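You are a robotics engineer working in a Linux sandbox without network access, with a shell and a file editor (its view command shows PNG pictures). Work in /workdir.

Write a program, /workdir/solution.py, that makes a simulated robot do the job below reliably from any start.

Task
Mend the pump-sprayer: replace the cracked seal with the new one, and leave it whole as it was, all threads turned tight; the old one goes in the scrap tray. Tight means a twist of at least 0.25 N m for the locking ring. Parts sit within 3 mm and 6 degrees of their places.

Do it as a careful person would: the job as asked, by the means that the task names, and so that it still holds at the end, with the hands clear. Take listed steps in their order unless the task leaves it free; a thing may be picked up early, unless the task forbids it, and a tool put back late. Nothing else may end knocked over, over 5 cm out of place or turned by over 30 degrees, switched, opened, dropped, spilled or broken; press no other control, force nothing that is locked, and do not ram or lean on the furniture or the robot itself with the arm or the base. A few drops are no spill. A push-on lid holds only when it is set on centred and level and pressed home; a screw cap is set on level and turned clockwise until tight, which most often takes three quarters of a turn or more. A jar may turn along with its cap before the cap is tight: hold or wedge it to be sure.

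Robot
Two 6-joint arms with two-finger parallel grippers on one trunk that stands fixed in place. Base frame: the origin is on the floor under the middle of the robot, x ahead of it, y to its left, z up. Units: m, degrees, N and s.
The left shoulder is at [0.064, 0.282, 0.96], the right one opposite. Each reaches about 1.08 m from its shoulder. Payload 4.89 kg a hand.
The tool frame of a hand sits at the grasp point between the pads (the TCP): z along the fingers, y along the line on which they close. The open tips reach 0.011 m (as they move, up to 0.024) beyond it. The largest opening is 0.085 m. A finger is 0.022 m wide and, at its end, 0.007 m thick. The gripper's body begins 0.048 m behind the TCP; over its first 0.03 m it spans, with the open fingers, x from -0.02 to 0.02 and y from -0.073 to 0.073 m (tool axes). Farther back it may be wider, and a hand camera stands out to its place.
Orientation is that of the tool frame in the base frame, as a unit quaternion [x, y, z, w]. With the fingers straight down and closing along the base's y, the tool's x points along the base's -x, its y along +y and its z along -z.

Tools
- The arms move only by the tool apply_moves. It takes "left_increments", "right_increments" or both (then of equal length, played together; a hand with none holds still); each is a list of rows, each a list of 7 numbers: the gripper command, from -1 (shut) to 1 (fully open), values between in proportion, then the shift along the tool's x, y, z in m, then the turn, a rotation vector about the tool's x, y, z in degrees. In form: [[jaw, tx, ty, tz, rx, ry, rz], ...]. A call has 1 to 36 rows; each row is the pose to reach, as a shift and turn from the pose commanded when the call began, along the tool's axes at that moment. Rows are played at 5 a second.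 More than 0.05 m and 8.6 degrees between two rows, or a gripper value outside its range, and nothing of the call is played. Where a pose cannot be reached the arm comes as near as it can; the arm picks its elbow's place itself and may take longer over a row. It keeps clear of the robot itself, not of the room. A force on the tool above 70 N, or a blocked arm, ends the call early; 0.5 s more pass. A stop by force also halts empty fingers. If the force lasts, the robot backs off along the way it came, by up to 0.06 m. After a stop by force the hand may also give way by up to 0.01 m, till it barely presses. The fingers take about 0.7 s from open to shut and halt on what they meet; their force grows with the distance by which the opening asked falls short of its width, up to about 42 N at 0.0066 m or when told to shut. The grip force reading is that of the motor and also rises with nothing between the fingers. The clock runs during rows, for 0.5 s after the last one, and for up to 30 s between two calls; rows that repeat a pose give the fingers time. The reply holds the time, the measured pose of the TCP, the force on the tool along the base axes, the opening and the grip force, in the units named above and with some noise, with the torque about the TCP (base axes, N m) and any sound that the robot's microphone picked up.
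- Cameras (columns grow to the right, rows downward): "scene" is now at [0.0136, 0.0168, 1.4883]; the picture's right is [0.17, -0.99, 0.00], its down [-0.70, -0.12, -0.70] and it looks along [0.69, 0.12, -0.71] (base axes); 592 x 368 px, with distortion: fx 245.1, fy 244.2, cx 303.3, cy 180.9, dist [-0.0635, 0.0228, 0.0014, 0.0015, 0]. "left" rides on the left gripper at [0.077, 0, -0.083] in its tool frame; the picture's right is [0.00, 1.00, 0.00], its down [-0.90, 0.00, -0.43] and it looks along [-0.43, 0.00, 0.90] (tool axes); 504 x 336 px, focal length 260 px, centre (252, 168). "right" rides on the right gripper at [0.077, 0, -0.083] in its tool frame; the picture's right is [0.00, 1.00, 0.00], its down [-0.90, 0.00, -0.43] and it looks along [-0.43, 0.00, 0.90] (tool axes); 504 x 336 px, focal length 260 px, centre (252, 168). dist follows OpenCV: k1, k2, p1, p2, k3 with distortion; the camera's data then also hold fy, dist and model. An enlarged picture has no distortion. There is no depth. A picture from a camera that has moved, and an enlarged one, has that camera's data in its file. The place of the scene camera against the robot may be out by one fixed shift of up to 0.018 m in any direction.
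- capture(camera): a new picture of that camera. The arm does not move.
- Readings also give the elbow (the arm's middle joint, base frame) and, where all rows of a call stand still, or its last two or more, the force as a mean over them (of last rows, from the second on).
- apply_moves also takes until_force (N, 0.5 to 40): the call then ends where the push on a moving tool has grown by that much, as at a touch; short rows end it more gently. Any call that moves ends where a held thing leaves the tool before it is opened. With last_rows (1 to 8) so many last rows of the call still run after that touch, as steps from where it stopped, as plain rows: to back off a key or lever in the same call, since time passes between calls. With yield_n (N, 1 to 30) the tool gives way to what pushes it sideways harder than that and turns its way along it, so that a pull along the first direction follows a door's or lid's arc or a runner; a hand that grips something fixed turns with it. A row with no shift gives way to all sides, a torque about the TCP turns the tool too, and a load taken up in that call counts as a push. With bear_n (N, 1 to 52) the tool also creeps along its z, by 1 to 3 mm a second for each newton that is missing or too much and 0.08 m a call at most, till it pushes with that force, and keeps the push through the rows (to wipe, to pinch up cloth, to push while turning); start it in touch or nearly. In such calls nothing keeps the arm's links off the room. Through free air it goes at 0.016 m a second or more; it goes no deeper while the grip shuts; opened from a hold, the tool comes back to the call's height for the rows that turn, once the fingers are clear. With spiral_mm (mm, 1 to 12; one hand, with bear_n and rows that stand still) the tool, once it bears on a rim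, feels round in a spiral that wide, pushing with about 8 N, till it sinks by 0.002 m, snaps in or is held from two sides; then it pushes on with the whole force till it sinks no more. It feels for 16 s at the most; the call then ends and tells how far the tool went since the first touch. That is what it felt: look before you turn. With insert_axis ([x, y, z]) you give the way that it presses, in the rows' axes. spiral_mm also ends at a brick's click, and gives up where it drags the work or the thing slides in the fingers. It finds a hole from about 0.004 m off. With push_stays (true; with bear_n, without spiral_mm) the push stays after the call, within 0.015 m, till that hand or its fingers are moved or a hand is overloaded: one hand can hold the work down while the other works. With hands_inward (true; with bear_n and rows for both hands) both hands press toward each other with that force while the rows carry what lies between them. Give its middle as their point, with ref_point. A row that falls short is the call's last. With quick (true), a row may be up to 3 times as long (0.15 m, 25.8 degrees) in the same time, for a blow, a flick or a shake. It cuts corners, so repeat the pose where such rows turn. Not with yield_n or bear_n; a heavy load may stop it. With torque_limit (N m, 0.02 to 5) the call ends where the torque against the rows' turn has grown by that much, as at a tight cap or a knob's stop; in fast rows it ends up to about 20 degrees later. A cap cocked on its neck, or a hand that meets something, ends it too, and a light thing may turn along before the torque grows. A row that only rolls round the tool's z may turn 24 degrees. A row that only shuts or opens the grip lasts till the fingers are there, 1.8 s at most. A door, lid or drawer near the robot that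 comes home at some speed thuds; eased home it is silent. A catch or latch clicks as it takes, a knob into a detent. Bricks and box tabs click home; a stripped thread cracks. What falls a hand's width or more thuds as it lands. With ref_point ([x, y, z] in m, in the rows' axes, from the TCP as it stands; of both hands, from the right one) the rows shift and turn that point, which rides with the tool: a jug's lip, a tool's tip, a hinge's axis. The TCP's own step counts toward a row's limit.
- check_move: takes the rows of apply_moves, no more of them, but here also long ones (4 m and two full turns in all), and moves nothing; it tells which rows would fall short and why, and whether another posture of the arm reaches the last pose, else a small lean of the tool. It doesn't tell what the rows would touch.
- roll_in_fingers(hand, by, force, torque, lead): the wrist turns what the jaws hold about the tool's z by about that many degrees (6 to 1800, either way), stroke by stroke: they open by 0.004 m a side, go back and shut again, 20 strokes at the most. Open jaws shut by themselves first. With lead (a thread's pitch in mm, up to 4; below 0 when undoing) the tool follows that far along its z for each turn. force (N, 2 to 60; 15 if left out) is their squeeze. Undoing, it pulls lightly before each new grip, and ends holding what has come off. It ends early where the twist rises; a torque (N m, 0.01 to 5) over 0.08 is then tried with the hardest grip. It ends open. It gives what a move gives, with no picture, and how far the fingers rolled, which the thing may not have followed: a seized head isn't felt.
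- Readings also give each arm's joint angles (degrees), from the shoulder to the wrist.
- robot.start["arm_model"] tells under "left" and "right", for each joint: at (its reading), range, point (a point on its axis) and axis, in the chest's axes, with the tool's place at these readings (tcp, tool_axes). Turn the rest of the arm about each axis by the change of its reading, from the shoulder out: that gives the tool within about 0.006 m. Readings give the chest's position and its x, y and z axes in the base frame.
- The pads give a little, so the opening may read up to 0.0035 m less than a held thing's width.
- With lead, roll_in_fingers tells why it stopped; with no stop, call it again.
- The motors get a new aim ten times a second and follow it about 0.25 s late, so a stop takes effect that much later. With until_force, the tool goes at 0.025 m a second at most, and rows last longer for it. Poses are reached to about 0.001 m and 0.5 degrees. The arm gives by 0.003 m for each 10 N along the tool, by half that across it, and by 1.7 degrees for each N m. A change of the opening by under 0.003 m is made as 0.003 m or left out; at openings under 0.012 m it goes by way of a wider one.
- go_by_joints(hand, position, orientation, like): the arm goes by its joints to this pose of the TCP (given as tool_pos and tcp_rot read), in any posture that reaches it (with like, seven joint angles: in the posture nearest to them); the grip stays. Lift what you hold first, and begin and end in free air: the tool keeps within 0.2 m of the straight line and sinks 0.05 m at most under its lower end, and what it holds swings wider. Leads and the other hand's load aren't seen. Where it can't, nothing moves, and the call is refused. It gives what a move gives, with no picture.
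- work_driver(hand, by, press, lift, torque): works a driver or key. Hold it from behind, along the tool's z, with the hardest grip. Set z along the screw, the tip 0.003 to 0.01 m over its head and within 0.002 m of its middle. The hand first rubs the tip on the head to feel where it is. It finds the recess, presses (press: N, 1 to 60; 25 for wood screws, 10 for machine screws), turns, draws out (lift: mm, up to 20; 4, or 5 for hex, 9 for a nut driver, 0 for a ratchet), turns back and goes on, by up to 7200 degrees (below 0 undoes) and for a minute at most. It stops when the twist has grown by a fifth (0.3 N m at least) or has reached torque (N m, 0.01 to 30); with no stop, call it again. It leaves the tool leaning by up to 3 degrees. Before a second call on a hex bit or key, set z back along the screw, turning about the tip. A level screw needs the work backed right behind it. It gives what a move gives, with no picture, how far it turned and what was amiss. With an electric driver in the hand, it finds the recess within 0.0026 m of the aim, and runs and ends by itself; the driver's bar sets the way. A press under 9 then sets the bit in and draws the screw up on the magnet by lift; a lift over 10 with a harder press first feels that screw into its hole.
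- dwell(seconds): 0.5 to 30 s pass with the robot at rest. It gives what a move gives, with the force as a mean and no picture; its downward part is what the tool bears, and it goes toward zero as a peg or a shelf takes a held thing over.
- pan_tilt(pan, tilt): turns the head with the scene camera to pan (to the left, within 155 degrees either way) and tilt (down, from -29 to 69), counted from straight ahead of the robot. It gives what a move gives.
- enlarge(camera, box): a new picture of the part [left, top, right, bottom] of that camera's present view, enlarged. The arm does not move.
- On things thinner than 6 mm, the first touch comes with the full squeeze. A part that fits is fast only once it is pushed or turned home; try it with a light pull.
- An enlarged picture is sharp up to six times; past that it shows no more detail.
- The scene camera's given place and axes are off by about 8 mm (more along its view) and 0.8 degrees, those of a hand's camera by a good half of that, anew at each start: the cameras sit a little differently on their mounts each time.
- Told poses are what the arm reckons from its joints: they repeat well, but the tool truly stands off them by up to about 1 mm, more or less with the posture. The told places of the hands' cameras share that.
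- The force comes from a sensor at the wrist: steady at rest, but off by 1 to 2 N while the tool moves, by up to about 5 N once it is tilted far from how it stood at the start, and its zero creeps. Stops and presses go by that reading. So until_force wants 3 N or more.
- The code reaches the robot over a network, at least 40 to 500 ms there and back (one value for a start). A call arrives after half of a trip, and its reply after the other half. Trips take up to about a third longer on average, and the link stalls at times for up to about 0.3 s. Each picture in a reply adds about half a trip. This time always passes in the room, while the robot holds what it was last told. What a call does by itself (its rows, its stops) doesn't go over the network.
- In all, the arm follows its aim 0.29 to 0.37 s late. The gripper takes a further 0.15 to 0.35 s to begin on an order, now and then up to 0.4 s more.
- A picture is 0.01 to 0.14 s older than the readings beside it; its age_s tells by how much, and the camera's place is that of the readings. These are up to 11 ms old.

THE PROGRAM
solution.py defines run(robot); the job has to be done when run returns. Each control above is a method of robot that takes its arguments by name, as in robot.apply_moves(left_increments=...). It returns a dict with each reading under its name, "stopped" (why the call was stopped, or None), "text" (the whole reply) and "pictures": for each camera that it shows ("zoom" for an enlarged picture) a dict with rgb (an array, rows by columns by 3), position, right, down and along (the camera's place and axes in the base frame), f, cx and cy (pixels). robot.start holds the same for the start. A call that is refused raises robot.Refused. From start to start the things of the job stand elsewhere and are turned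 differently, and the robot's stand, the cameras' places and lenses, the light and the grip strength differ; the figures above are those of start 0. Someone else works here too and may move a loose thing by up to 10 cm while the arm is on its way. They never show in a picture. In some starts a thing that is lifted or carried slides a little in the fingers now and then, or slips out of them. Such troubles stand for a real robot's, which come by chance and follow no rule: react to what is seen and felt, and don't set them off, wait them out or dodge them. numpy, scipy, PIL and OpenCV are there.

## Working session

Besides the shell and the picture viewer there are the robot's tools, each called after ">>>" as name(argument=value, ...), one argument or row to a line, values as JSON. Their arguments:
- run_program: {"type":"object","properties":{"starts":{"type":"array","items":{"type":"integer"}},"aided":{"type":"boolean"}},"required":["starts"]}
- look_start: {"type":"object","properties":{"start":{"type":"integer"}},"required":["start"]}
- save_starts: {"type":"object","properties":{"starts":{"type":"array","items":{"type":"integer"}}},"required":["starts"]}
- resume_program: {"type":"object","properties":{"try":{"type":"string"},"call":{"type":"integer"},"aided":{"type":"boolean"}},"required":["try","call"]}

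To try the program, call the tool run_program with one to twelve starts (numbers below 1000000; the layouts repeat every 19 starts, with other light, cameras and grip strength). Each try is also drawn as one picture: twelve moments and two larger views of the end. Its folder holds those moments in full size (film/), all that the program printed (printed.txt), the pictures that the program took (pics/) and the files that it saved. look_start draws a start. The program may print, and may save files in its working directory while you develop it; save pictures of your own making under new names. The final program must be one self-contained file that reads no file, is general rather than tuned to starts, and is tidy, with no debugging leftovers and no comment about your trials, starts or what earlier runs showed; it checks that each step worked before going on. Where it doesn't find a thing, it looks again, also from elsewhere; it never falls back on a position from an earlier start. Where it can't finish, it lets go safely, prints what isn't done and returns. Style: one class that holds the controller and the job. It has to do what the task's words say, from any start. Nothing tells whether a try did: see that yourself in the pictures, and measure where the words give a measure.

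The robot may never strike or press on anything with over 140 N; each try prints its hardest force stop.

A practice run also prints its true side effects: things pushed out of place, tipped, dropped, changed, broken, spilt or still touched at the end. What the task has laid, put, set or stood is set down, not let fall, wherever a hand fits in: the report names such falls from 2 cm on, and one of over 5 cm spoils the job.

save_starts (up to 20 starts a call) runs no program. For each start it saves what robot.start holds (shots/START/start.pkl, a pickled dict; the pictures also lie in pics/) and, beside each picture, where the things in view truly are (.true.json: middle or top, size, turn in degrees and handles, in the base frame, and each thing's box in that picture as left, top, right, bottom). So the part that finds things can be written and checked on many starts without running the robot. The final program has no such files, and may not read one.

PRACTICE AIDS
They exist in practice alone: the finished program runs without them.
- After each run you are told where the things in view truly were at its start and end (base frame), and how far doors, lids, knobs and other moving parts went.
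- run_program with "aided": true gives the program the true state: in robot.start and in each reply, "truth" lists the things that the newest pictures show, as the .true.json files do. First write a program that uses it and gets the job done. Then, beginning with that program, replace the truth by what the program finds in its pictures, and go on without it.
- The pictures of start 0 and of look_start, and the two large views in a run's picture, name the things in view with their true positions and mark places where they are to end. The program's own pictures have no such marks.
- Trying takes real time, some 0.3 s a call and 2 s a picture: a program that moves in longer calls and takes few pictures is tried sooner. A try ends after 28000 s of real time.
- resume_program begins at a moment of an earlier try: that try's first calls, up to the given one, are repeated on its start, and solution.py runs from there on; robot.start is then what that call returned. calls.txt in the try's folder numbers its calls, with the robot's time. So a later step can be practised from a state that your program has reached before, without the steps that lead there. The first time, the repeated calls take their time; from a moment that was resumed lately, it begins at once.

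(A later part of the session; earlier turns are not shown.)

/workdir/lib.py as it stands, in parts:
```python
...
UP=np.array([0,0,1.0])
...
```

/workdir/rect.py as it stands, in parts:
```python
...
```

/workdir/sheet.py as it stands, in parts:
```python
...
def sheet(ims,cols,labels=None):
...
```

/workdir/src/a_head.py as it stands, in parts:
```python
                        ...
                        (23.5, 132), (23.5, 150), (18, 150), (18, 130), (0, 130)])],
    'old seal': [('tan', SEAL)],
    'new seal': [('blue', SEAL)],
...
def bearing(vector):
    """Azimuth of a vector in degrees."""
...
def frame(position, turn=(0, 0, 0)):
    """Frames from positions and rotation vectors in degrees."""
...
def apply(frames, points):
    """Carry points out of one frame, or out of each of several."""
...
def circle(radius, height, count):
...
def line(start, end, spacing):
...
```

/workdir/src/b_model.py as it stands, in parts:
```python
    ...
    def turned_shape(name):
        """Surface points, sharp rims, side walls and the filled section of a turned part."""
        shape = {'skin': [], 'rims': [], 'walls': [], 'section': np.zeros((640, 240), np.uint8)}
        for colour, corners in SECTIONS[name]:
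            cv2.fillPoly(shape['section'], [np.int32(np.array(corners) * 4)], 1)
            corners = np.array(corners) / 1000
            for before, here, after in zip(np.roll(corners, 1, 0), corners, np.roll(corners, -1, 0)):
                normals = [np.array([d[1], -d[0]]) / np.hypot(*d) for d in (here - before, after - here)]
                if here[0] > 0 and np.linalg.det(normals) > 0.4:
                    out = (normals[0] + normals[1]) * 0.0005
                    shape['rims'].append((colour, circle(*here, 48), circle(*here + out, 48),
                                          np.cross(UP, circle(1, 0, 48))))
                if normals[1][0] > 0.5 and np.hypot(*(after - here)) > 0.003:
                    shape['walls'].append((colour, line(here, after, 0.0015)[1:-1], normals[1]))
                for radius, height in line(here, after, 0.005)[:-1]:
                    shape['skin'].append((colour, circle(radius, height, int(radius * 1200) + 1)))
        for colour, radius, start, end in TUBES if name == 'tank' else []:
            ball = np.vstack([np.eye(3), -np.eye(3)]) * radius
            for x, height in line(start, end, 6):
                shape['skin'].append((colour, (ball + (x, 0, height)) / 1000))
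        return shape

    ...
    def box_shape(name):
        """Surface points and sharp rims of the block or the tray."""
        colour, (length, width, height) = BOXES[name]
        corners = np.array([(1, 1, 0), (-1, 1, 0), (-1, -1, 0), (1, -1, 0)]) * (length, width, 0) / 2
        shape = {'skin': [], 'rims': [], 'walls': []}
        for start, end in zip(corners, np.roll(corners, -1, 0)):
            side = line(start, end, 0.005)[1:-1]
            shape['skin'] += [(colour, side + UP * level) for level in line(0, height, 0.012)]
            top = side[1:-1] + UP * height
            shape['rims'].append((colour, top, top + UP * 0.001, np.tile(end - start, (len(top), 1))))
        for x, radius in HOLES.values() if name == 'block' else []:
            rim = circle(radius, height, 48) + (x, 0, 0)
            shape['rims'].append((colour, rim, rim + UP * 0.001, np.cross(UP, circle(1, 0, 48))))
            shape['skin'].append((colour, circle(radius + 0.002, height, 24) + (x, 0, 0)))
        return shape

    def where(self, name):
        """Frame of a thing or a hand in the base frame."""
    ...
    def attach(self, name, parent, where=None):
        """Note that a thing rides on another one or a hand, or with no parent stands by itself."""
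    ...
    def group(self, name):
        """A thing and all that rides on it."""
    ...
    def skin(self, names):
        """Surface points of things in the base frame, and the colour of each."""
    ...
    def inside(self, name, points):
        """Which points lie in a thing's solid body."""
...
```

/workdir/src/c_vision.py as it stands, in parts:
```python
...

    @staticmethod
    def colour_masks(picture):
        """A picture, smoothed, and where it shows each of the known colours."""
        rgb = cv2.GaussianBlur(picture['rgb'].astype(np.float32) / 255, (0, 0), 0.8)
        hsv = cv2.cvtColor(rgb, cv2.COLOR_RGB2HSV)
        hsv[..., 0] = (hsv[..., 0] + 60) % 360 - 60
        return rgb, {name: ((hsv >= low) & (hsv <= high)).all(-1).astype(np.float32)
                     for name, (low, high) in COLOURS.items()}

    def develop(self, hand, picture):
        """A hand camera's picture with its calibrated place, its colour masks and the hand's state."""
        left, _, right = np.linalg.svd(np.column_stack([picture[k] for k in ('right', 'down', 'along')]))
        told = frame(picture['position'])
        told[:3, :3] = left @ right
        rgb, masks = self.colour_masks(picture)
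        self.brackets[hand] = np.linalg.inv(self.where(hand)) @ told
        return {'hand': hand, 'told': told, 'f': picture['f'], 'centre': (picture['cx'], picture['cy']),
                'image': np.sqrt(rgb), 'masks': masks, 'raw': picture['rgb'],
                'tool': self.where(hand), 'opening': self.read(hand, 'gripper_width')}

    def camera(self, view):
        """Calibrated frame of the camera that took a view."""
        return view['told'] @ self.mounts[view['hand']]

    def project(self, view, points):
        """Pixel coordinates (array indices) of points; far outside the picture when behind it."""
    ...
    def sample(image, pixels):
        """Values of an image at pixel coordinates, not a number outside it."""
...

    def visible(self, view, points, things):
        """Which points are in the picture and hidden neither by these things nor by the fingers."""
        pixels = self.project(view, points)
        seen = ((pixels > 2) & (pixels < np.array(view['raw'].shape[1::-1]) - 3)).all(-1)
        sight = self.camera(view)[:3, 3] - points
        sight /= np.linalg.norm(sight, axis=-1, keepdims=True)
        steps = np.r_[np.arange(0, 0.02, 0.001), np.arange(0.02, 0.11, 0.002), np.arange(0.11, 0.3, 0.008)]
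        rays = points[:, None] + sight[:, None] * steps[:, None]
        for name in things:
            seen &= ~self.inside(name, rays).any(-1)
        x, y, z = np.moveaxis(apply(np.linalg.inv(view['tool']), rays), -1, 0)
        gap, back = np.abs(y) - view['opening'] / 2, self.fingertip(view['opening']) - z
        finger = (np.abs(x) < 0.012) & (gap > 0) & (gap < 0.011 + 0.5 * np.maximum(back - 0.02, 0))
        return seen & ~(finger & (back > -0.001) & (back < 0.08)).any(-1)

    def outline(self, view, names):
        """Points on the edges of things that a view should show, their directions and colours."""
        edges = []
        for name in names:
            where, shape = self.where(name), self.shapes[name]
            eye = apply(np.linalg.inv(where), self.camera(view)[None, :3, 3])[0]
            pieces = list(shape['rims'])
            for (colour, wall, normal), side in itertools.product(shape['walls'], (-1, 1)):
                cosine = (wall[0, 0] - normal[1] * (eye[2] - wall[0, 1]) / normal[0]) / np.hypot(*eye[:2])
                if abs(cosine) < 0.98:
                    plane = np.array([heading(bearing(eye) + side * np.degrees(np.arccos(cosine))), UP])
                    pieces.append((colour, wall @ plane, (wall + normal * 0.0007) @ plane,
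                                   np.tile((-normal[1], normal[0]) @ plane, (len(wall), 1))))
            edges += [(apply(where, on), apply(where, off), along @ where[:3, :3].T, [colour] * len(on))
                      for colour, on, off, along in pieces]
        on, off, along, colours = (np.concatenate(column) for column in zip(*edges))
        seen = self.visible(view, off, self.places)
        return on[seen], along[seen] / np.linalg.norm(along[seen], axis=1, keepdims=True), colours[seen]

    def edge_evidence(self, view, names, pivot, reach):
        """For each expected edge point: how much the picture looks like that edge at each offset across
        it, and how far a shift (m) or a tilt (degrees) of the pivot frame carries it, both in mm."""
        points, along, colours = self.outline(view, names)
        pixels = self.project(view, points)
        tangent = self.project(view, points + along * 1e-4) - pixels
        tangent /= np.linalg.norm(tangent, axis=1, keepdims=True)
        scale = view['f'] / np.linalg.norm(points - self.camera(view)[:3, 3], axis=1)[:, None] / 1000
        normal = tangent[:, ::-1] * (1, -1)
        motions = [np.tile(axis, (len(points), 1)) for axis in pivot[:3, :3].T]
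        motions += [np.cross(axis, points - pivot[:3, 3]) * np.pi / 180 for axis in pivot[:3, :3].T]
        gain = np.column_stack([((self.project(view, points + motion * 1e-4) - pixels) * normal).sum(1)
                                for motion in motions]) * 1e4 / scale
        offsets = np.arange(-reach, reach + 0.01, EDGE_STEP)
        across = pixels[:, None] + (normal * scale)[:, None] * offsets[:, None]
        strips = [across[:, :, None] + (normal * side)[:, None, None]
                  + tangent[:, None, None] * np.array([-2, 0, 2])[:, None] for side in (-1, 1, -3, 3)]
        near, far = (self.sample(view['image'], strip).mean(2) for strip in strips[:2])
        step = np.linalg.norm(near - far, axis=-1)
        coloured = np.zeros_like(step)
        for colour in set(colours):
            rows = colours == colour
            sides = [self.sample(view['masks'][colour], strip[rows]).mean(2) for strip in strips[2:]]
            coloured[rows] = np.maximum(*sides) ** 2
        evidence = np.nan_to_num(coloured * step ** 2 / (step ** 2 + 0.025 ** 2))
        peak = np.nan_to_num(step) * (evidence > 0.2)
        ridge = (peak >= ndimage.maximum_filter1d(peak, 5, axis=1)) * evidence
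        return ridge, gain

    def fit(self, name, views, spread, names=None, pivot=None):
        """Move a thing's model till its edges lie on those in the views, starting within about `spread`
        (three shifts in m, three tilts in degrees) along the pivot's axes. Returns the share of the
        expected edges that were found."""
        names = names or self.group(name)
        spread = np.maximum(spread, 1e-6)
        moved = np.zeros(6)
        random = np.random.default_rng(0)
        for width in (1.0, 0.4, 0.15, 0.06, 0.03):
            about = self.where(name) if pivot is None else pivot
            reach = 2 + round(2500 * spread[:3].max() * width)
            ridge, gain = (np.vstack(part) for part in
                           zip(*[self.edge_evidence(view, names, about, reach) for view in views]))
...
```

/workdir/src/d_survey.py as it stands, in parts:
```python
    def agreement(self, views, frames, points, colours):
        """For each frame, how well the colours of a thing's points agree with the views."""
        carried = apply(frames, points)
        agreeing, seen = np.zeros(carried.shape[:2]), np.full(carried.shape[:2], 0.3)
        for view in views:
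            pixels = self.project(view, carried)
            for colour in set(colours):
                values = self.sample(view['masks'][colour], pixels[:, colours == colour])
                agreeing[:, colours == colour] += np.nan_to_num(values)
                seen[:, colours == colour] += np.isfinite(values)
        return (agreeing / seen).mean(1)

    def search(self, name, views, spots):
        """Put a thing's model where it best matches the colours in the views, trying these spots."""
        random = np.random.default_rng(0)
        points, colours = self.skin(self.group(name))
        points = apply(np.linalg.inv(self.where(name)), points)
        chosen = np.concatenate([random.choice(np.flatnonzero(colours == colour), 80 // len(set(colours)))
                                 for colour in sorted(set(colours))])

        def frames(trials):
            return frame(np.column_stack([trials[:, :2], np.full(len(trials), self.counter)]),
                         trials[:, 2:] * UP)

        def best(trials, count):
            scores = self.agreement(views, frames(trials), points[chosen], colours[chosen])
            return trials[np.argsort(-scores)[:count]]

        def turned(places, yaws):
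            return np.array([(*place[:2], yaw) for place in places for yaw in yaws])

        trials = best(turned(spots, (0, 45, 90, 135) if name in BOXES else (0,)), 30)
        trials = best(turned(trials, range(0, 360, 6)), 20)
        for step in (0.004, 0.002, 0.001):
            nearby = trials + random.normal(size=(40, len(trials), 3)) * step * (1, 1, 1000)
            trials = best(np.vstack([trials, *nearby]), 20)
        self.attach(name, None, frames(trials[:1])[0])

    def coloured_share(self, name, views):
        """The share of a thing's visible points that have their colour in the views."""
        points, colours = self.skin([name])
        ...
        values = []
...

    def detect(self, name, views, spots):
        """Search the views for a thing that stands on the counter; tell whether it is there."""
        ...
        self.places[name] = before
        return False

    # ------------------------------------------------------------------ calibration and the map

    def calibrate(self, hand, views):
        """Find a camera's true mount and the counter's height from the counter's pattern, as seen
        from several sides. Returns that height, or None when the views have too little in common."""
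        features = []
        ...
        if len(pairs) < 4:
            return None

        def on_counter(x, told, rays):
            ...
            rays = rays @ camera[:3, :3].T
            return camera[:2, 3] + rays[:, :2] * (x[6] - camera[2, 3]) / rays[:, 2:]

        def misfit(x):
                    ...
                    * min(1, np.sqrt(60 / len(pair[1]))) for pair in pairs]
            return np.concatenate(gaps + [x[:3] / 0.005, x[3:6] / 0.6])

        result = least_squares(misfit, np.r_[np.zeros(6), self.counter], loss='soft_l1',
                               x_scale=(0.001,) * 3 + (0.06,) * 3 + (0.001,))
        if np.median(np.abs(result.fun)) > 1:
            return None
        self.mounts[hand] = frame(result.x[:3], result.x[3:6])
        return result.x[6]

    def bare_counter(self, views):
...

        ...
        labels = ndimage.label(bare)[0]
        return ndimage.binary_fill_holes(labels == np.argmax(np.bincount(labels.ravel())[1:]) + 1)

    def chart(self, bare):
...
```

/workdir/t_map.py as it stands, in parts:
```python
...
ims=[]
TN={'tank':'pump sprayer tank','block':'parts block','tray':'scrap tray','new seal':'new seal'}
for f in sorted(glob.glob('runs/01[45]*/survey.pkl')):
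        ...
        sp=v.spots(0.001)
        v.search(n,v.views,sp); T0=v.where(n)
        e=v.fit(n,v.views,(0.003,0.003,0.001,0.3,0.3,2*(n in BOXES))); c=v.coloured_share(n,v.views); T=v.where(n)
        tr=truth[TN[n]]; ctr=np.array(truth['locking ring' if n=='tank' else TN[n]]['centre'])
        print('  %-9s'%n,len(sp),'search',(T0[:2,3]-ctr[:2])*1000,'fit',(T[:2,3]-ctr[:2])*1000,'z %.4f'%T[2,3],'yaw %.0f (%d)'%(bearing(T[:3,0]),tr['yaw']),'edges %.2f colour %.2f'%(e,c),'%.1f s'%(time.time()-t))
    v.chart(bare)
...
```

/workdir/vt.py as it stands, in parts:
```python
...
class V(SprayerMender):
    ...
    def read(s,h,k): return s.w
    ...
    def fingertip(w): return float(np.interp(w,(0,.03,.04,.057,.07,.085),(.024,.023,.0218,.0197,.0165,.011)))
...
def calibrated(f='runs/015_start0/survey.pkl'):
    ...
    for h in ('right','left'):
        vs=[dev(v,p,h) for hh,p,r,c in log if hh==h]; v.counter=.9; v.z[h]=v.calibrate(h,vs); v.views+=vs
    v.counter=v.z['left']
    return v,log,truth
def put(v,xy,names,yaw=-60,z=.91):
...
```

```bash
cd /workdir && python3 - <<'E'
s=open('src/c_vision.py').read()
old=s[s.index("    def visible(self"):s.index("    def outline(self")]
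new='''    @staticmethod
    def sight_lines(eye, points):
        """Points on the way from each of these points to an eye."""
        sight = (eye - points) / np.linalg.norm(eye - points, axis=1, keepdims=True)
        steps = np.r_[np.arange(0, 0.02, 0.001), np.arange(0.02, 0.11, 0.002), np.arange(0.11, 0.3, 0.008)]
        return points[:, None] + sight[:, None] * steps[:, None]

    def hidden(self, rays, things):
        return np.any([self.inside(name, rays).any(-1) for name in things], axis=0)

    def visible(self, view, points, skip=0):
        """Which points are in the picture and hidden neither by a known thing nor by the fingers.
        The first `skip` mm of the way to the camera don't count."""
        pixels = self.project(view, points)
        framed = ((pixels > 2) & (pixels < np.array(view['raw'].shape[1::-1]) - 3)).all(-1)
        rays = self.sight_lines(self.camera(view)[:3, 3], points)[:, skip:]
        x, y, z = np.moveaxis(apply(np.linalg.inv(view['tool']), rays), -1, 0)
        gap, back = np.abs(y) - view['opening'] / 2, self.fingertip(view['opening']) - z
        finger = ((np.abs(x) < 0.012) & (back > -0.001) & (back < 0.08)
                  & (gap > 0) & (gap < 0.011 + 0.5 * np.maximum(back - 0.02, 0)))
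        return framed & ~finger.any(-1) & ~self.hidden(rays, self.places)

'''
s=s.replace(old,new).replace("self.visible(view, off, self.places)","self.visible(view, off)")
s=s.replace("""        scale = view['f'] / np.linalg.norm(points - self.camera(view)[:3, 3], axis=1)[:, None] / 1000
""","""        distance = np.linalg.norm(points - self.camera(view)[:3, 3], axis=1, keepdims=True)
        scale = np.maximum(view['f'] / distance / 1000, 2)
""")
s=s.replace("""pivot frame carries it, both in mm.\"\"\"""","""pivot frame carries it. Offsets
        count in mm, or in steps of two pixels where those are longer.\"\"\"""")
open('src/c_vision.py','w').write(s)
s=open('src/d_survey.py').read()
s=s.replace("""        points = apply(np.linalg.inv(self.where(name)), points)
        chosen = np.concatenate([random.choice(np.flatnonzero(colours == colour), 80 // len(set(colours)))
                                 for colour in sorted(set(colours))])
""","""        eyes = apply(self.where(name), np.array([(0, 0.3, 0.6), (0, -0.3, 0.6)]))
        outer = ~np.all([self.hidden(self.sight_lines(eye, points)[:, 3:], self.group(name)) for eye in eyes], 0)
        weight = np.array([np.sum(outer & (colours == colour)) + 10.0 for colour in colours]) ** -0.7 * outer
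        chosen = random.choice(len(points), 100, p=weight / weight.sum())
        points = apply(np.linalg.inv(self.where(name)), points)
""")
s=s.replace("""            sight = self.camera(view)[:3, 3] - points
            seen = self.visible(view, points + sight / np.linalg.norm(sight, axis=1)[:, None] * 0.002,
                                self.places)
""","""            seen = self.visible(view, points, skip=2)
""")
s=s.replace('''    def calibrate(self, hand, views):
        """Find a camera's true mount and the counter's height from the counter's pattern, as seen
        from several sides. Returns that height, or None when the views have too little in common."""''','''    def calibrate(self, hand, views, doubt):
        """Find a camera's true mount from the counter's pattern, as seen from several sides, and the
        counter's height, which may be off by `doubt`. False if the views have too little in common."""''')
s=s.replace("            return None\n","            return False\n")
s=s.replace("x[3:6] / 0.6])","x[3:6] / 0.6, (x[6:] - self.counter) / doubt])")
s=s.replace("""        self.mounts[hand] = frame(result.x[:3], result.x[3:6])
        return result.x[6]""","""        self.mounts[hand], self.counter = frame(result.x[:3], result.x[3:6]), result.x[6]
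        return True""")
open('src/d_survey.py','w').write(s)
s=open('vt.py').read()
s=s.replace("v.counter=.9; v.z[h]=v.calibrate(h,vs); v.views+=vs\n    v.counter=v.z['left']","v.counter=.91; v.calibrate(h,vs,1e-5); v.z[h]=round(float(v.counter),4); v.views+=vs")
open('vt.py','w').write(s)
E
python3 t_map.py 2>&1 | grep -v -i "warn\|nanmed"
```

```text
runs/014_start13/survey.pkl {'right': 0.9105, 'left': 0.91} {'left': array([ 4.3, -3.5, -0.1]), 'right': array([ 1.5, -3.2, 10.6])} 1.8
  bare 0.3
  tank      6264 search [-0.48 -1.75] fit [-0.21 -1.15] z 0.9106 yaw -26 (-29) edges 0.86 colour 0.83 3.5 s
  block     6264 search [-0.11  0.12] fit [-0.78 -1.09] z 0.9100 yaw 45 (-45) edges 0.88 colour 0.91 2.2 s
  tray      6264 search [-1.   -0.51] fit [-3.47 -3.01] z 0.9101 yaw -44 (-44) edges 0.84 colour 0.69 2.0 s
  new seal  6264 search [ 0.77 -1.16] fit [ 0.22 -0.74] z 0.9096 yaw 60 (127) edges 0.88 colour 0.84 1.2 s
runs/014_start14/survey.pkl {'right': 0.9108, 'left': 0.91} {'left': array([-1. ,  3. , -1.2]), 'right': array([-1.2, -0.6, -0. ])} 2.1
  bare 0.2
  tank      7306 search [-2.32 -1.  ] fit [-2.3  -0.61] z 0.9105 yaw -97 (-99) edges 0.85 colour 0.86 3.5 s
  block     7306 search [-0.15 -0.95] fit [ 1.54 -0.62] z 0.9098 yaw -0 (-90) edges 0.67 colour 0.92 2.5 s
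  tray      7306 search [-0.95  0.83] fit [-2.91 -2.21] z 0.9089 yaw -104 (-106) edges 0.79 colour 0.71 2.4 s
  new seal  7306 search [-1.39 -1.31] fit [-1.12 -1.1 ] z 0.9100 yaw -62 (112) edges 0.79 colour 0.85 1.4 s
runs/014_start17/survey.pkl {'right': 0.9115, 'left': 0.9106} {'left': array([ 2.2, -2.9,  4.2]), 'right': array([2.6, 1.3, 2.5])} 2.0
  bare 0.2
  tank      6732 search [ 2.04 -1.61] fit [ 0.79 -0.93] z 0.9113 yaw -10 (-10) edges 0.83 colour 0.82 3.5 s
  block     6732 search [-1.24 -1.91] fit [ 0.36 -0.04] z 0.9101 yaw 45 (-45) edges 0.81 colour 0.91 2.3 s
  tray      6732 search [-0.12 -0.88] fit [ 0.44 -0.65] z 0.9110 yaw 118 (-62) edges 0.93 colour 0.86 2.2 s
  new seal  6732 search [ 0.98 -1.74] fit [ 0.09 -0.88] z 0.9115 yaw 81 (149) edges 0.78 colour 0.68 1.2 s
runs/014_start3/survey.pkl {'right': 0.9109, 'left': 0.91} {'left': array([-0.3,  3.3,  6.1]), 'right': array([-2.8, -0.4,  6.5])} 2.2
  bare 0.2
  tank      6617 search [0.64 0.25] fit [ 0.46 -0.11] z 0.9104 yaw 15 (14) edges 0.86 colour 0.85 3.5 s
  block     6617 search [0.65 3.83] fit [1.53 1.69] z 0.9096 yaw 45 (-45) edges 0.73 colour 0.86 2.5 s
  tray      6617 search [1.27 1.05] fit [1.14 0.73] z 0.9103 yaw 152 (-28) edges 0.85 colour 0.89 2.3 s
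  new seal  6617 search [-300.71  348.43] fit [-300.27  344.09] z 0.9095 yaw -103 (150) edges 0.22 colour 0.36 1.3 s
runs/014_start7/survey.pkl {'right': 0.9121, 'left': 0.91} {'left': array([-1.9,  2.3,  6.6]), 'right': array([  0.1,  -1.7, -11.2])} 2.0
  bare 0.2
  tank      6978 search [ 1.89 -1.06] fit [-4.21 -0.82] z 0.9132 yaw -5 (-6) edges 0.82 colour 0.84 3.7 s
  block     6978 search [-1.37  1.74] fit [-0.26  0.51] z 0.9112 yaw -134 (-45) edges 0.66 colour 0.83 2.4 s
  tray      6978 search [-1.29  0.82] fit [-2.85 -2.33] z 0.9100 yaw 131 (-48) edges 0.82 colour 0.81 2.3 s
  new seal  6978 search [-0.77  0.41] fit [-0.06  0.19] z 0.9104 yaw -61 (132) edges 0.72 colour 0.77 1.2 s
runs/014_start8/survey.pkl {'right': 0.9105, 'left': 0.91} {'left': array([-4.8,  2. ,  0.3]), 'right': array([-2.4, -3.3, -1. ])} 2.0
  bare 0.2
  tank      6820 search [ 0.75 -0.08] fit [-0.33 -0.09] z 0.9107 yaw -46 (-43) edges 0.84 colour 0.78 3.8 s
  block     6820 search [ 446.46 -720.1 ] fit [ 449.01 -721.45] z 0.9104 yaw -47 (-45) edges 0.73 colour 0.90 2.5 s
  tray      6820 search [-0.46  0.15] fit [0.3  0.75] z 0.9104 yaw -44 (-44) edges 0.86 colour 0.87 2.4 s
  new seal  6820 search [-0.35  0.62] fit [-0.89  0.75] z 0.9102 yaw 40 (157) edges 0.88 colour 0.88 1.3 s
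runs/015_start0/survey.pkl {'right': 0.91, 'left': 0.9095} {'left': array([-2.8, -3.9,  2.3]), 'right': array([-0.6,  0.2,  5.7])} 1.9
  bare 0.2
  tank      6605 search [0.14 0.34] fit [-0.79  0.95] z 0.9103 yaw -60 (-60) edges 0.86 colour 0.87 3.5 s
  block     6605 search [-1.27  0.38] fit [-0.29  0.76] z 0.9093 yaw 45 (-45) edges 0.70 colour 0.89 2.5 s
  tray      6605 search [-1.5   1.13] fit [-3.35 -1.01] z 0.9085 yaw 113 (-67) edges 0.78 colour 0.77 2.2 s
  new seal  6605 search [0.6  0.26] fit [-0.32  0.68] z 0.9090 yaw -155 (116) edges 0.87 colour 0.93 1.4 s
```

View /workdir/tmp/a.png

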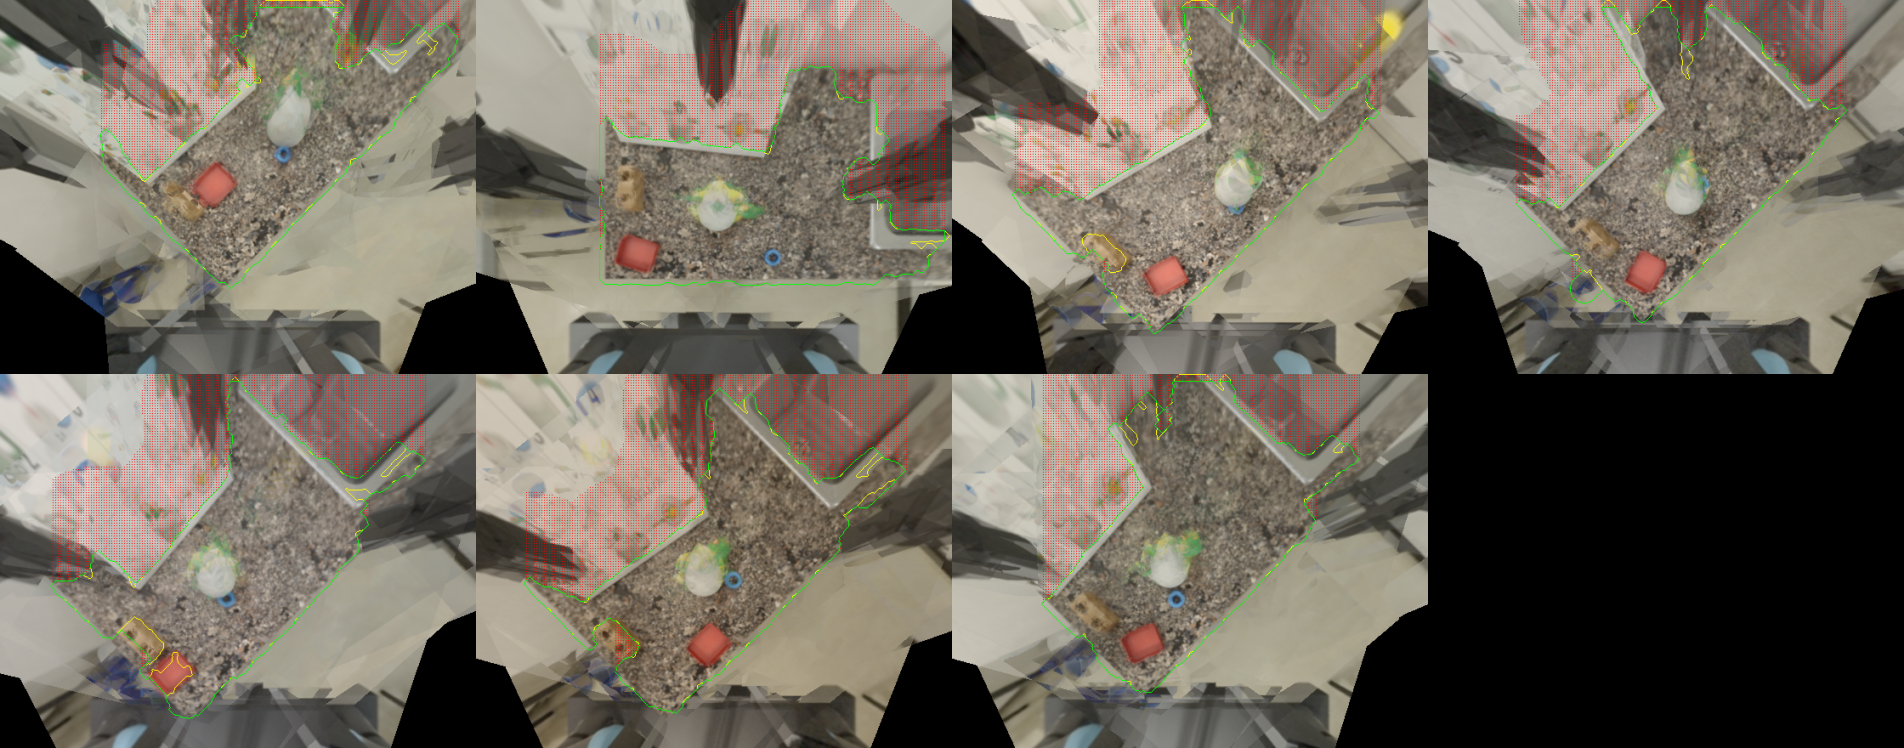

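```bash
cd /workdir && python3 - <<'E'
s=open('src/d_survey.py').read()
a=s.index("    def agreement(self"); b=s.index("    def coloured_share(self")
s=s[:a]+'''    def agreement(self, views, frames, points, colours):
        """For each frame and each of a thing's points, how far the views show its colour there."""
        carried = apply(frames, points)
        agreeing, seen = np.zeros(carried.shape[:2]), np.full(carried.shape[:2], 0.3)
        for view in views:
            pixels = self.project(view, carried)
            for colour in set(colours):
                values = self.sample(view['masks'][colour], pixels[:, colours == colour])
                agreeing[:, colours == colour] += np.nan_to_num(values)
                seen[:, colours == colour] += np.isfinite(values)
        return agreeing / seen

    def without_tank(self, view):
        """A view in which the tank's body doesn't count against what it may hide."""
        body = self.project(view, apply(self.where('tank'), np.vstack([circle(0.055, h, 24) for h in (0, 0.11)])))
        cover = cv2.fillConvexPoly(np.zeros(view['raw'].shape[:2], np.uint8),
                                   cv2.convexHull(np.int32(body.clip(-2000, 2000))), 1) > 0
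        return dict(view, masks={colour: np.where(cover & (mask == 0), np.float32('nan'), mask)
                                 for colour, mask in view['masks'].items()})

    def search(self, name, views, spots):
        """Put a thing's model where its colours best match the views, trying these spots."""
        random = np.random.default_rng(0)
        views = views if name == 'tank' else [self.without_tank(view) for view in views]
        points, colours = self.skin(self.group(name))
        eyes = apply(self.where(name), np.array([(0, 0.3, 0.6), (0, -0.3, 0.6)]))
        outer = ~np.all([self.hidden(self.sight_lines(eye, points)[:, 3:], self.group(name)) for eye in eyes], 0)
        weight = np.array([np.sum(outer & (colours == colour)) + 10.0 for colour in colours]) ** -0.7 * outer
        chosen = random.choice(len(points), 100, p=weight / weight.sum())
        points, colours = apply(np.linalg.inv(self.where(name)), points[chosen]), colours[chosen]
        halo = circle(np.hypot(*points[:, :2].T).max() + 0.03, 0, 12)
        points, colours = np.vstack([points, halo]), np.r_[colours, [self.shapes[name]['skin'][0][0]] * 12]
        votes = np.r_[np.full(100, 1 / 100), np.full(12, -0.5 / 12)]

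        def frames(trials):
            return frame(np.column_stack([trials[:, :2], np.full(len(trials), self.counter)]),
                         trials[:, 2:] * UP)

        def best(trials, count):
            return trials[np.argsort(-self.agreement(views, frames(trials), points, colours) @ votes)[:count]]

        def turned(places, yaws):
            return np.array([(*place[:2], yaw) for place in places for yaw in yaws])

        trials = best(turned(spots, (0, 45, 90, 135) if name in BOXES else (0,)), 30)
        trials = best(turned(trials, range(0, 360, 6)), 20)
        for step in (0.004, 0.002, 0.001):
            nearby = trials + random.normal(size=(40, len(trials), 3)) * step * (1, 1, 1000)
            trials = best(np.vstack([trials, *nearby]), 20)
        self.attach(name, None, frames(trials[:1])[0])

'''+s[b:]
a=s.index("    def detect(self"); b=s.index("    # ------------------------------------------------------------------ calibration")
s=s[:a]+'''    def measure(self, name, views, spread=None):
        """Fit a thing's model to the views and tell whether the thing is really there. If it isn't,
        the model stays as it was."""
        before, parent = self.places[name], self.places[name][0]
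        if parent in HANDS:
            edges = self.fit(name, views, (0.003, 0.0007, 0.003, 1, 4, 1), self.where(parent))
        elif name in BOXES:
            outcomes = []
            for yaw in (0, 180) if self.group(name) == ['block'] else (0,):
                self.places[name] = (None, before[1] @ frame((0, 0, 0), UP * yaw))
                outcomes.append((self.fit(name, views, (0.003, 0.003, 0.001, 0.1, 0.1, 2)), self.places[name]))
            edges, self.places[name] = max(outcomes, key=lambda outcome: outcome[0])
        else:
            edges = self.fit(name, views, spread or (0.003, 0.003, 0.001, 0.3, 0.3, 0))
        if edges > 0.5 and self.coloured_share(name, views) > 0.55:
            return True
        self.places[name] = before
        return False

    def detect(self, name, views, spots):
        """Search the views for a thing that stands at one of these spots; tell whether it is there."""
        before = self.places[name]
        for _ in range(3):
            if len(spots) == 0:
                break
            self.search(name, views, spots)
            if self.measure(name, views):
                return True
            spots = spots[np.linalg.norm(spots - self.where(name)[:3, 3], axis=1) > 0.05]
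        self.places[name] = before
        return False

'''+s[b:]
s=s.replace("(x[6] - camera[2, 3])","(self.counter + doubt * x[6] - camera[2, 3])")
s=s.replace("x[3:6] / 0.6, (x[6:] - self.counter) / doubt])","x[3:6] / 0.6, x[6:]])")
s=s.replace("""np.r_[np.zeros(6), self.counter], loss='soft_l1',
                               x_scale=(0.001,) * 3 + (0.06,) * 3 + (0.001,))""","""np.zeros(7), loss='soft_l1', x_scale=(0.001,) * 3 + (0.06,) * 4)""")
s=s.replace("""        self.mounts[hand], self.counter = frame(result.x[:3], result.x[3:6]), result.x[6]
""","""        self.mounts[hand] = frame(result.x[:3], result.x[3:6])
        self.counter += doubt * result.x[6]
""")
s=s.replace("""        return ndimage.binary_fill_holes(labels == np.argmax(np.bincount(labels.ravel())[1:]) + 1)
""","""        largest = labels == np.argmax(np.bincount(labels.ravel(), minlength=2)[1:]) + 1
        return ndimage.binary_erosion(ndimage.binary_fill_holes(largest), iterations=5)
""")
open('src/d_survey.py','w').write(s)
s=open('src/c_vision.py').read()
s=s.replace("def fit(self, name, views, spread, names=None, pivot=None):","def fit(self, name, views, spread, pivot=None):").replace("        names = names or self.group(name)\n","        names = self.group(name)\n")
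open('src/c_vision.py','w').write(s)
s=open('src/b_model.py').read()
s=s.replace("""            top = side[1:-1] + UP * height
            shape['rims'].append((colour, top, top + UP * 0.001, np.tile(end - start, (len(top), 1))))
""","""            for inset in (0, 0.003) if name == 'tray' else (0,):
                top = side[1:-1] * (1 - 2 * inset / np.array([length, width, 1])) + UP * height
                shape['rims'].append((colour, top, top + UP * 0.001, np.tile(end - start, (len(top), 1))))
""")
open('src/b_model.py','w').write(s)
s=open('t_map.py').read()
s=s.replace("v.search(n,v.views,sp); T0=v.where(n)\n        e=v.fit(n,v.views,(0.003,0.003,0.001,0.3,0.3,2*(n in BOXES))); c=","ok=v.detect(n,v.views,sp); T0=v.where(n)\n        e=float(ok); c=")
s=s.replace("'search',(T0[:2,3]-ctr[:2])*1000,","")
open('t_map.py','w').write(s)
E
sed -i 's/v.calibrate(h,vs,1e-5)/v.calibrate(h,vs,0)/' vt.py; python3 t_map.py 2>&1 | grep -v -i "warn\|nanmed\|bare"
```

```text
runs/014_start13/survey.pkl {'right': 0.91, 'left': 0.91} {'left': array([ 4.3, -3.5, -0.1]), 'right': array([ 1.4, -3.4, 10.8])} 1.8
  tank      5993 fit [-0.15 -1.17] z 0.9104 yaw -21 (-29) edges 1.00 colour 0.82 3.7 s
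  block     5993 fit [-0.9  -1.18] z 0.9100 yaw 45 (-45) edges 1.00 colour 0.91 3.2 s
  tray      5993 fit [-1.47 -0.7 ] z 0.9093 yaw -44 (-44) edges 1.00 colour 0.78 2.4 s
  new seal  5993 fit [ 0.16 -0.74] z 0.9095 yaw 59 (127) edges 1.00 colour 0.84 1.3 s
runs/014_start14/survey.pkl {'right': 0.91, 'left': 0.91} {'left': array([-1. ,  3. , -1.2]), 'right': array([-1.2, -1.1,  0.2])} 2.0
  tank      6915 fit [-2.37 -0.49] z 0.9103 yaw -98 (-99) edges 1.00 colour 0.86 3.6 s
  block     6915 fit [-0.23 -0.69] z 0.9096 yaw 179 (-90) edges 1.00 colour 0.91 3.3 s
  tray      6915 fit [-0.69 -0.78] z 0.9094 yaw -106 (-106) edges 1.00 colour 0.79 2.9 s
  new seal  6915 fit [-1.27 -1.27] z 0.9101 yaw -36 (112) edges 1.00 colour 0.84 1.4 s
runs/014_start17/survey.pkl {'right': 0.91, 'left': 0.91} {'left': array([ 2.2, -3.2,  4.3]), 'right': array([2.6, 0.7, 3. ])} 2.0
  tank      6379 fit [ 0.62 -0.9 ] z 0.9107 yaw -8 (-10) edges 1.00 colour 0.82 3.9 s
  block     6379 fit [0.48 0.03] z 0.9098 yaw 45 (-45) edges 1.00 colour 0.91 3.2 s
  tray      6379 fit [ 0.2  -0.57] z 0.9099 yaw 118 (-62) edges 1.00 colour 0.86 2.6 s
  new seal  6379 fit [ 0.05 -0.99] z 0.9108 yaw 82 (149) edges 1.00 colour 0.67 1.2 s
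runs/014_start3/survey.pkl {'right': 0.91, 'left': 0.91} {'left': array([-0.3,  3.3,  6.1]), 'right': array([-2.9, -0.8,  6.8])} 2.1
  tank      6291 fit [ 0.44 -0.05] z 0.9102 yaw 18 (14) edges 1.00 colour 0.82 4.0 s
  block     6291 fit [1.58 1.69] z 0.9094 yaw 45 (-45) edges 1.00 colour 0.86 3.3 s
  tray      6291 fit [1.01 0.83] z 0.9093 yaw 152 (-28) edges 1.00 colour 0.89 2.8 s
  new seal  6291 fit [ 1.2  -0.94] z 0.9105 yaw 111 (150) edges 1.00 colour 0.80 1.2 s
runs/014_start7/survey.pkl {'right': 0.91, 'left': 0.91} {'left': array([-1.9,  2.3,  6.6]), 'right': array([ -0. ,  -2.7, -10.6])} 2.0
  tank      6608 fit [-4.26 -0.77] z 0.9126 yaw -6 (-6) edges 1.00 colour 0.84 3.9 s
  block     6608 fit [-0.17  0.03] z 0.9109 yaw -135 (-45) edges 1.00 colour 0.84 3.2 s
  tray      6608 fit [-1.06 -0.04] z 0.9095 yaw 132 (-48) edges 1.00 colour 0.87 2.7 s
  new seal  6608 fit [-0.32  0.21] z 0.9102 yaw -63 (132) edges 1.00 colour 0.78 1.4 s
runs/014_start8/survey.pkl {'right': 0.91, 'left': 0.91} {'left': array([-4.8,  2. ,  0.3]), 'right': array([-2.4, -3.6, -0.8])} 2.0
  tank      6437 fit [-0.34 -0.12] z 0.9105 yaw -43 (-43) edges 1.00 colour 0.80 3.9 s
  block     6437 fit [ 451.55 -725.76] z 0.9092 yaw -50 (-45) edges 1.00 colour 0.89 3.1 s
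  tray      6437 fit [0.09 0.3 ] z 0.9100 yaw -44 (-44) edges 1.00 colour 0.88 2.8 s
  new seal  6437 fit [-0.87  0.71] z 0.9101 yaw 86 (157) edges 1.00 colour 0.88 1.5 s
runs/015_start0/survey.pkl {'right': 0.91, 'left': 0.91} {'left': array([-2.8, -3.6,  2.2]), 'right': array([-0.6,  0.2,  5.7])} 1.8
  tank      6332 fit [-0.75  1.  ] z 0.9105 yaw -60 (-60) edges 1.00 colour 0.87 3.9 s
  block     6332 fit [-0.14  0.84] z 0.9097 yaw 45 (-45) edges 1.00 colour 0.89 3.2 s
  tray      6332 fit [-0.76  0.97] z 0.9097 yaw 113 (-67) edges 1.00 colour 0.83 2.7 s
  new seal  6332 fit [-0.36  0.8 ] z 0.9095 yaw -154 (116) edges 1.00 colour 0.93 1.5 s
```

```bash
cd /workdir && python3 - <<'E'
s=open('src/c_vision.py').read()
s=s.replace("""            edges += [(apply(where, on)""","""            for colour, radius, start, end in shape['tubes']:
                across = np.cross(end - start, eye - start)
                core = line(start, end, 0.002)
                for out in np.outer((-1, 1), across / np.linalg.norm(across)):
                    pieces.append((colour, core + out * radius, core, np.tile(end - start, (len(core), 1))))
            edges += [(apply(where, on)""")
open('src/c_vision.py','w').write(s)
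s=open('src/b_model.py').read()
s=s.replace("shape = {'skin': [], 'rims': [], 'walls': [], 'section': np.zeros((640, 240), np.uint8)}","shape = {'skin': [], 'rims': [], 'walls': [], 'tubes': [], 'section': np.zeros((640, 240), np.uint8)}")
s=s.replace("shape = {'skin': [], 'rims': [], 'walls': []}","shape = {'skin': [], 'rims': [], 'walls': [], 'tubes': []}")
s=s.replace("""            ball = np.vstack([np.eye(3), -np.eye(3)]) * radius
            for x, height in line(start, end, 6):
                shape['skin'].append((colour, (ball + (x, 0, height)) / 1000))
""","""            start, end = (np.array([x, 0, height]) / 1000 for x, height in (start, end))
            ball = np.vstack([np.eye(3), -np.eye(3)]) * radius / 1000
            shape['skin'] += [(colour, centre + ball) for centre in line(start, end, 0.006)]
            if colour == 'green':
                shape['tubes'].append((colour, radius / 1000, start, end))
""")
open('src/b_model.py','w').write(s)
s=open('src/d_survey.py').read()
s=s.replace("spread or (0.003, 0.003, 0.001, 0.3, 0.3, 0))","spread or (0.003, 0.003, 0.001, 0.3, 0.3, 3))")
open('src/d_survey.py','w').write(s)
E
cat > t_crop.py <<'E'
from vt import *
from sheet import sheet
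ims=[]
def crop(v,vw,name,half,mask=None):
    T=v.where(name); c=T[:3,3]+UP*(.09 if name=='tank' else .04); u=v.project(vw,c[None])[0]; r=half*vw['f']/np.linalg.norm(c-v.camera(vw)[:3,3])
    if not(r<u[0]<504-r and r*.7<u[1]<336-r*.7): return
    k=150/r; A=np.array([[k,0,150-k*u[0]],[0,k,150-k*u[1]]])
    im=cv2.warpAffine(vw['raw'][:,:,::-1],A,(300,300),flags=cv2.INTER_CUBIC)
    P,_,_=v.outline(vw,v.group(name))
    for q in v.project(vw,P)@A[:,:2].T+A[:,2]: cv2.circle(im,(int(q[0]*4),int(q[1]*4)),2,(255,0,255),-1,cv2.LINE_AA,2)
    return im
for s,n in((7,'block'),(14,'block'),(13,'tank')):
    v,log,truth=calibrated(f'runs/014_start{s}/survey.pkl')
    c=truth['locking ring']['centre']; put(v,c[:2],['old seal','barrel','ring','plunger'],truth['pump sprayer tank']['yaw']+7)
    b=truth['parts block']; v.places['block']=(None,frame((*b['centre'][:2],.91),(0,0,b['yaw']+90)))
    if n=='tank': print(v.measure('tank',v.views),bearing(v.where('tank')[:3,0]),truth['pump sprayer tank']['yaw'])
    row=[i for i in(crop(v,vw,n,.07 if n=='block' else .14) for vw in v.views) if i is not None][-6:]
    ims+=row+[np.zeros_like(row[0])]*(6-len(row))
cv2.imwrite('tmp/a.png',sheet(ims,6))
E
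python3 t_crop.py
```

```text
True -28.04470670829214 -29.0
```

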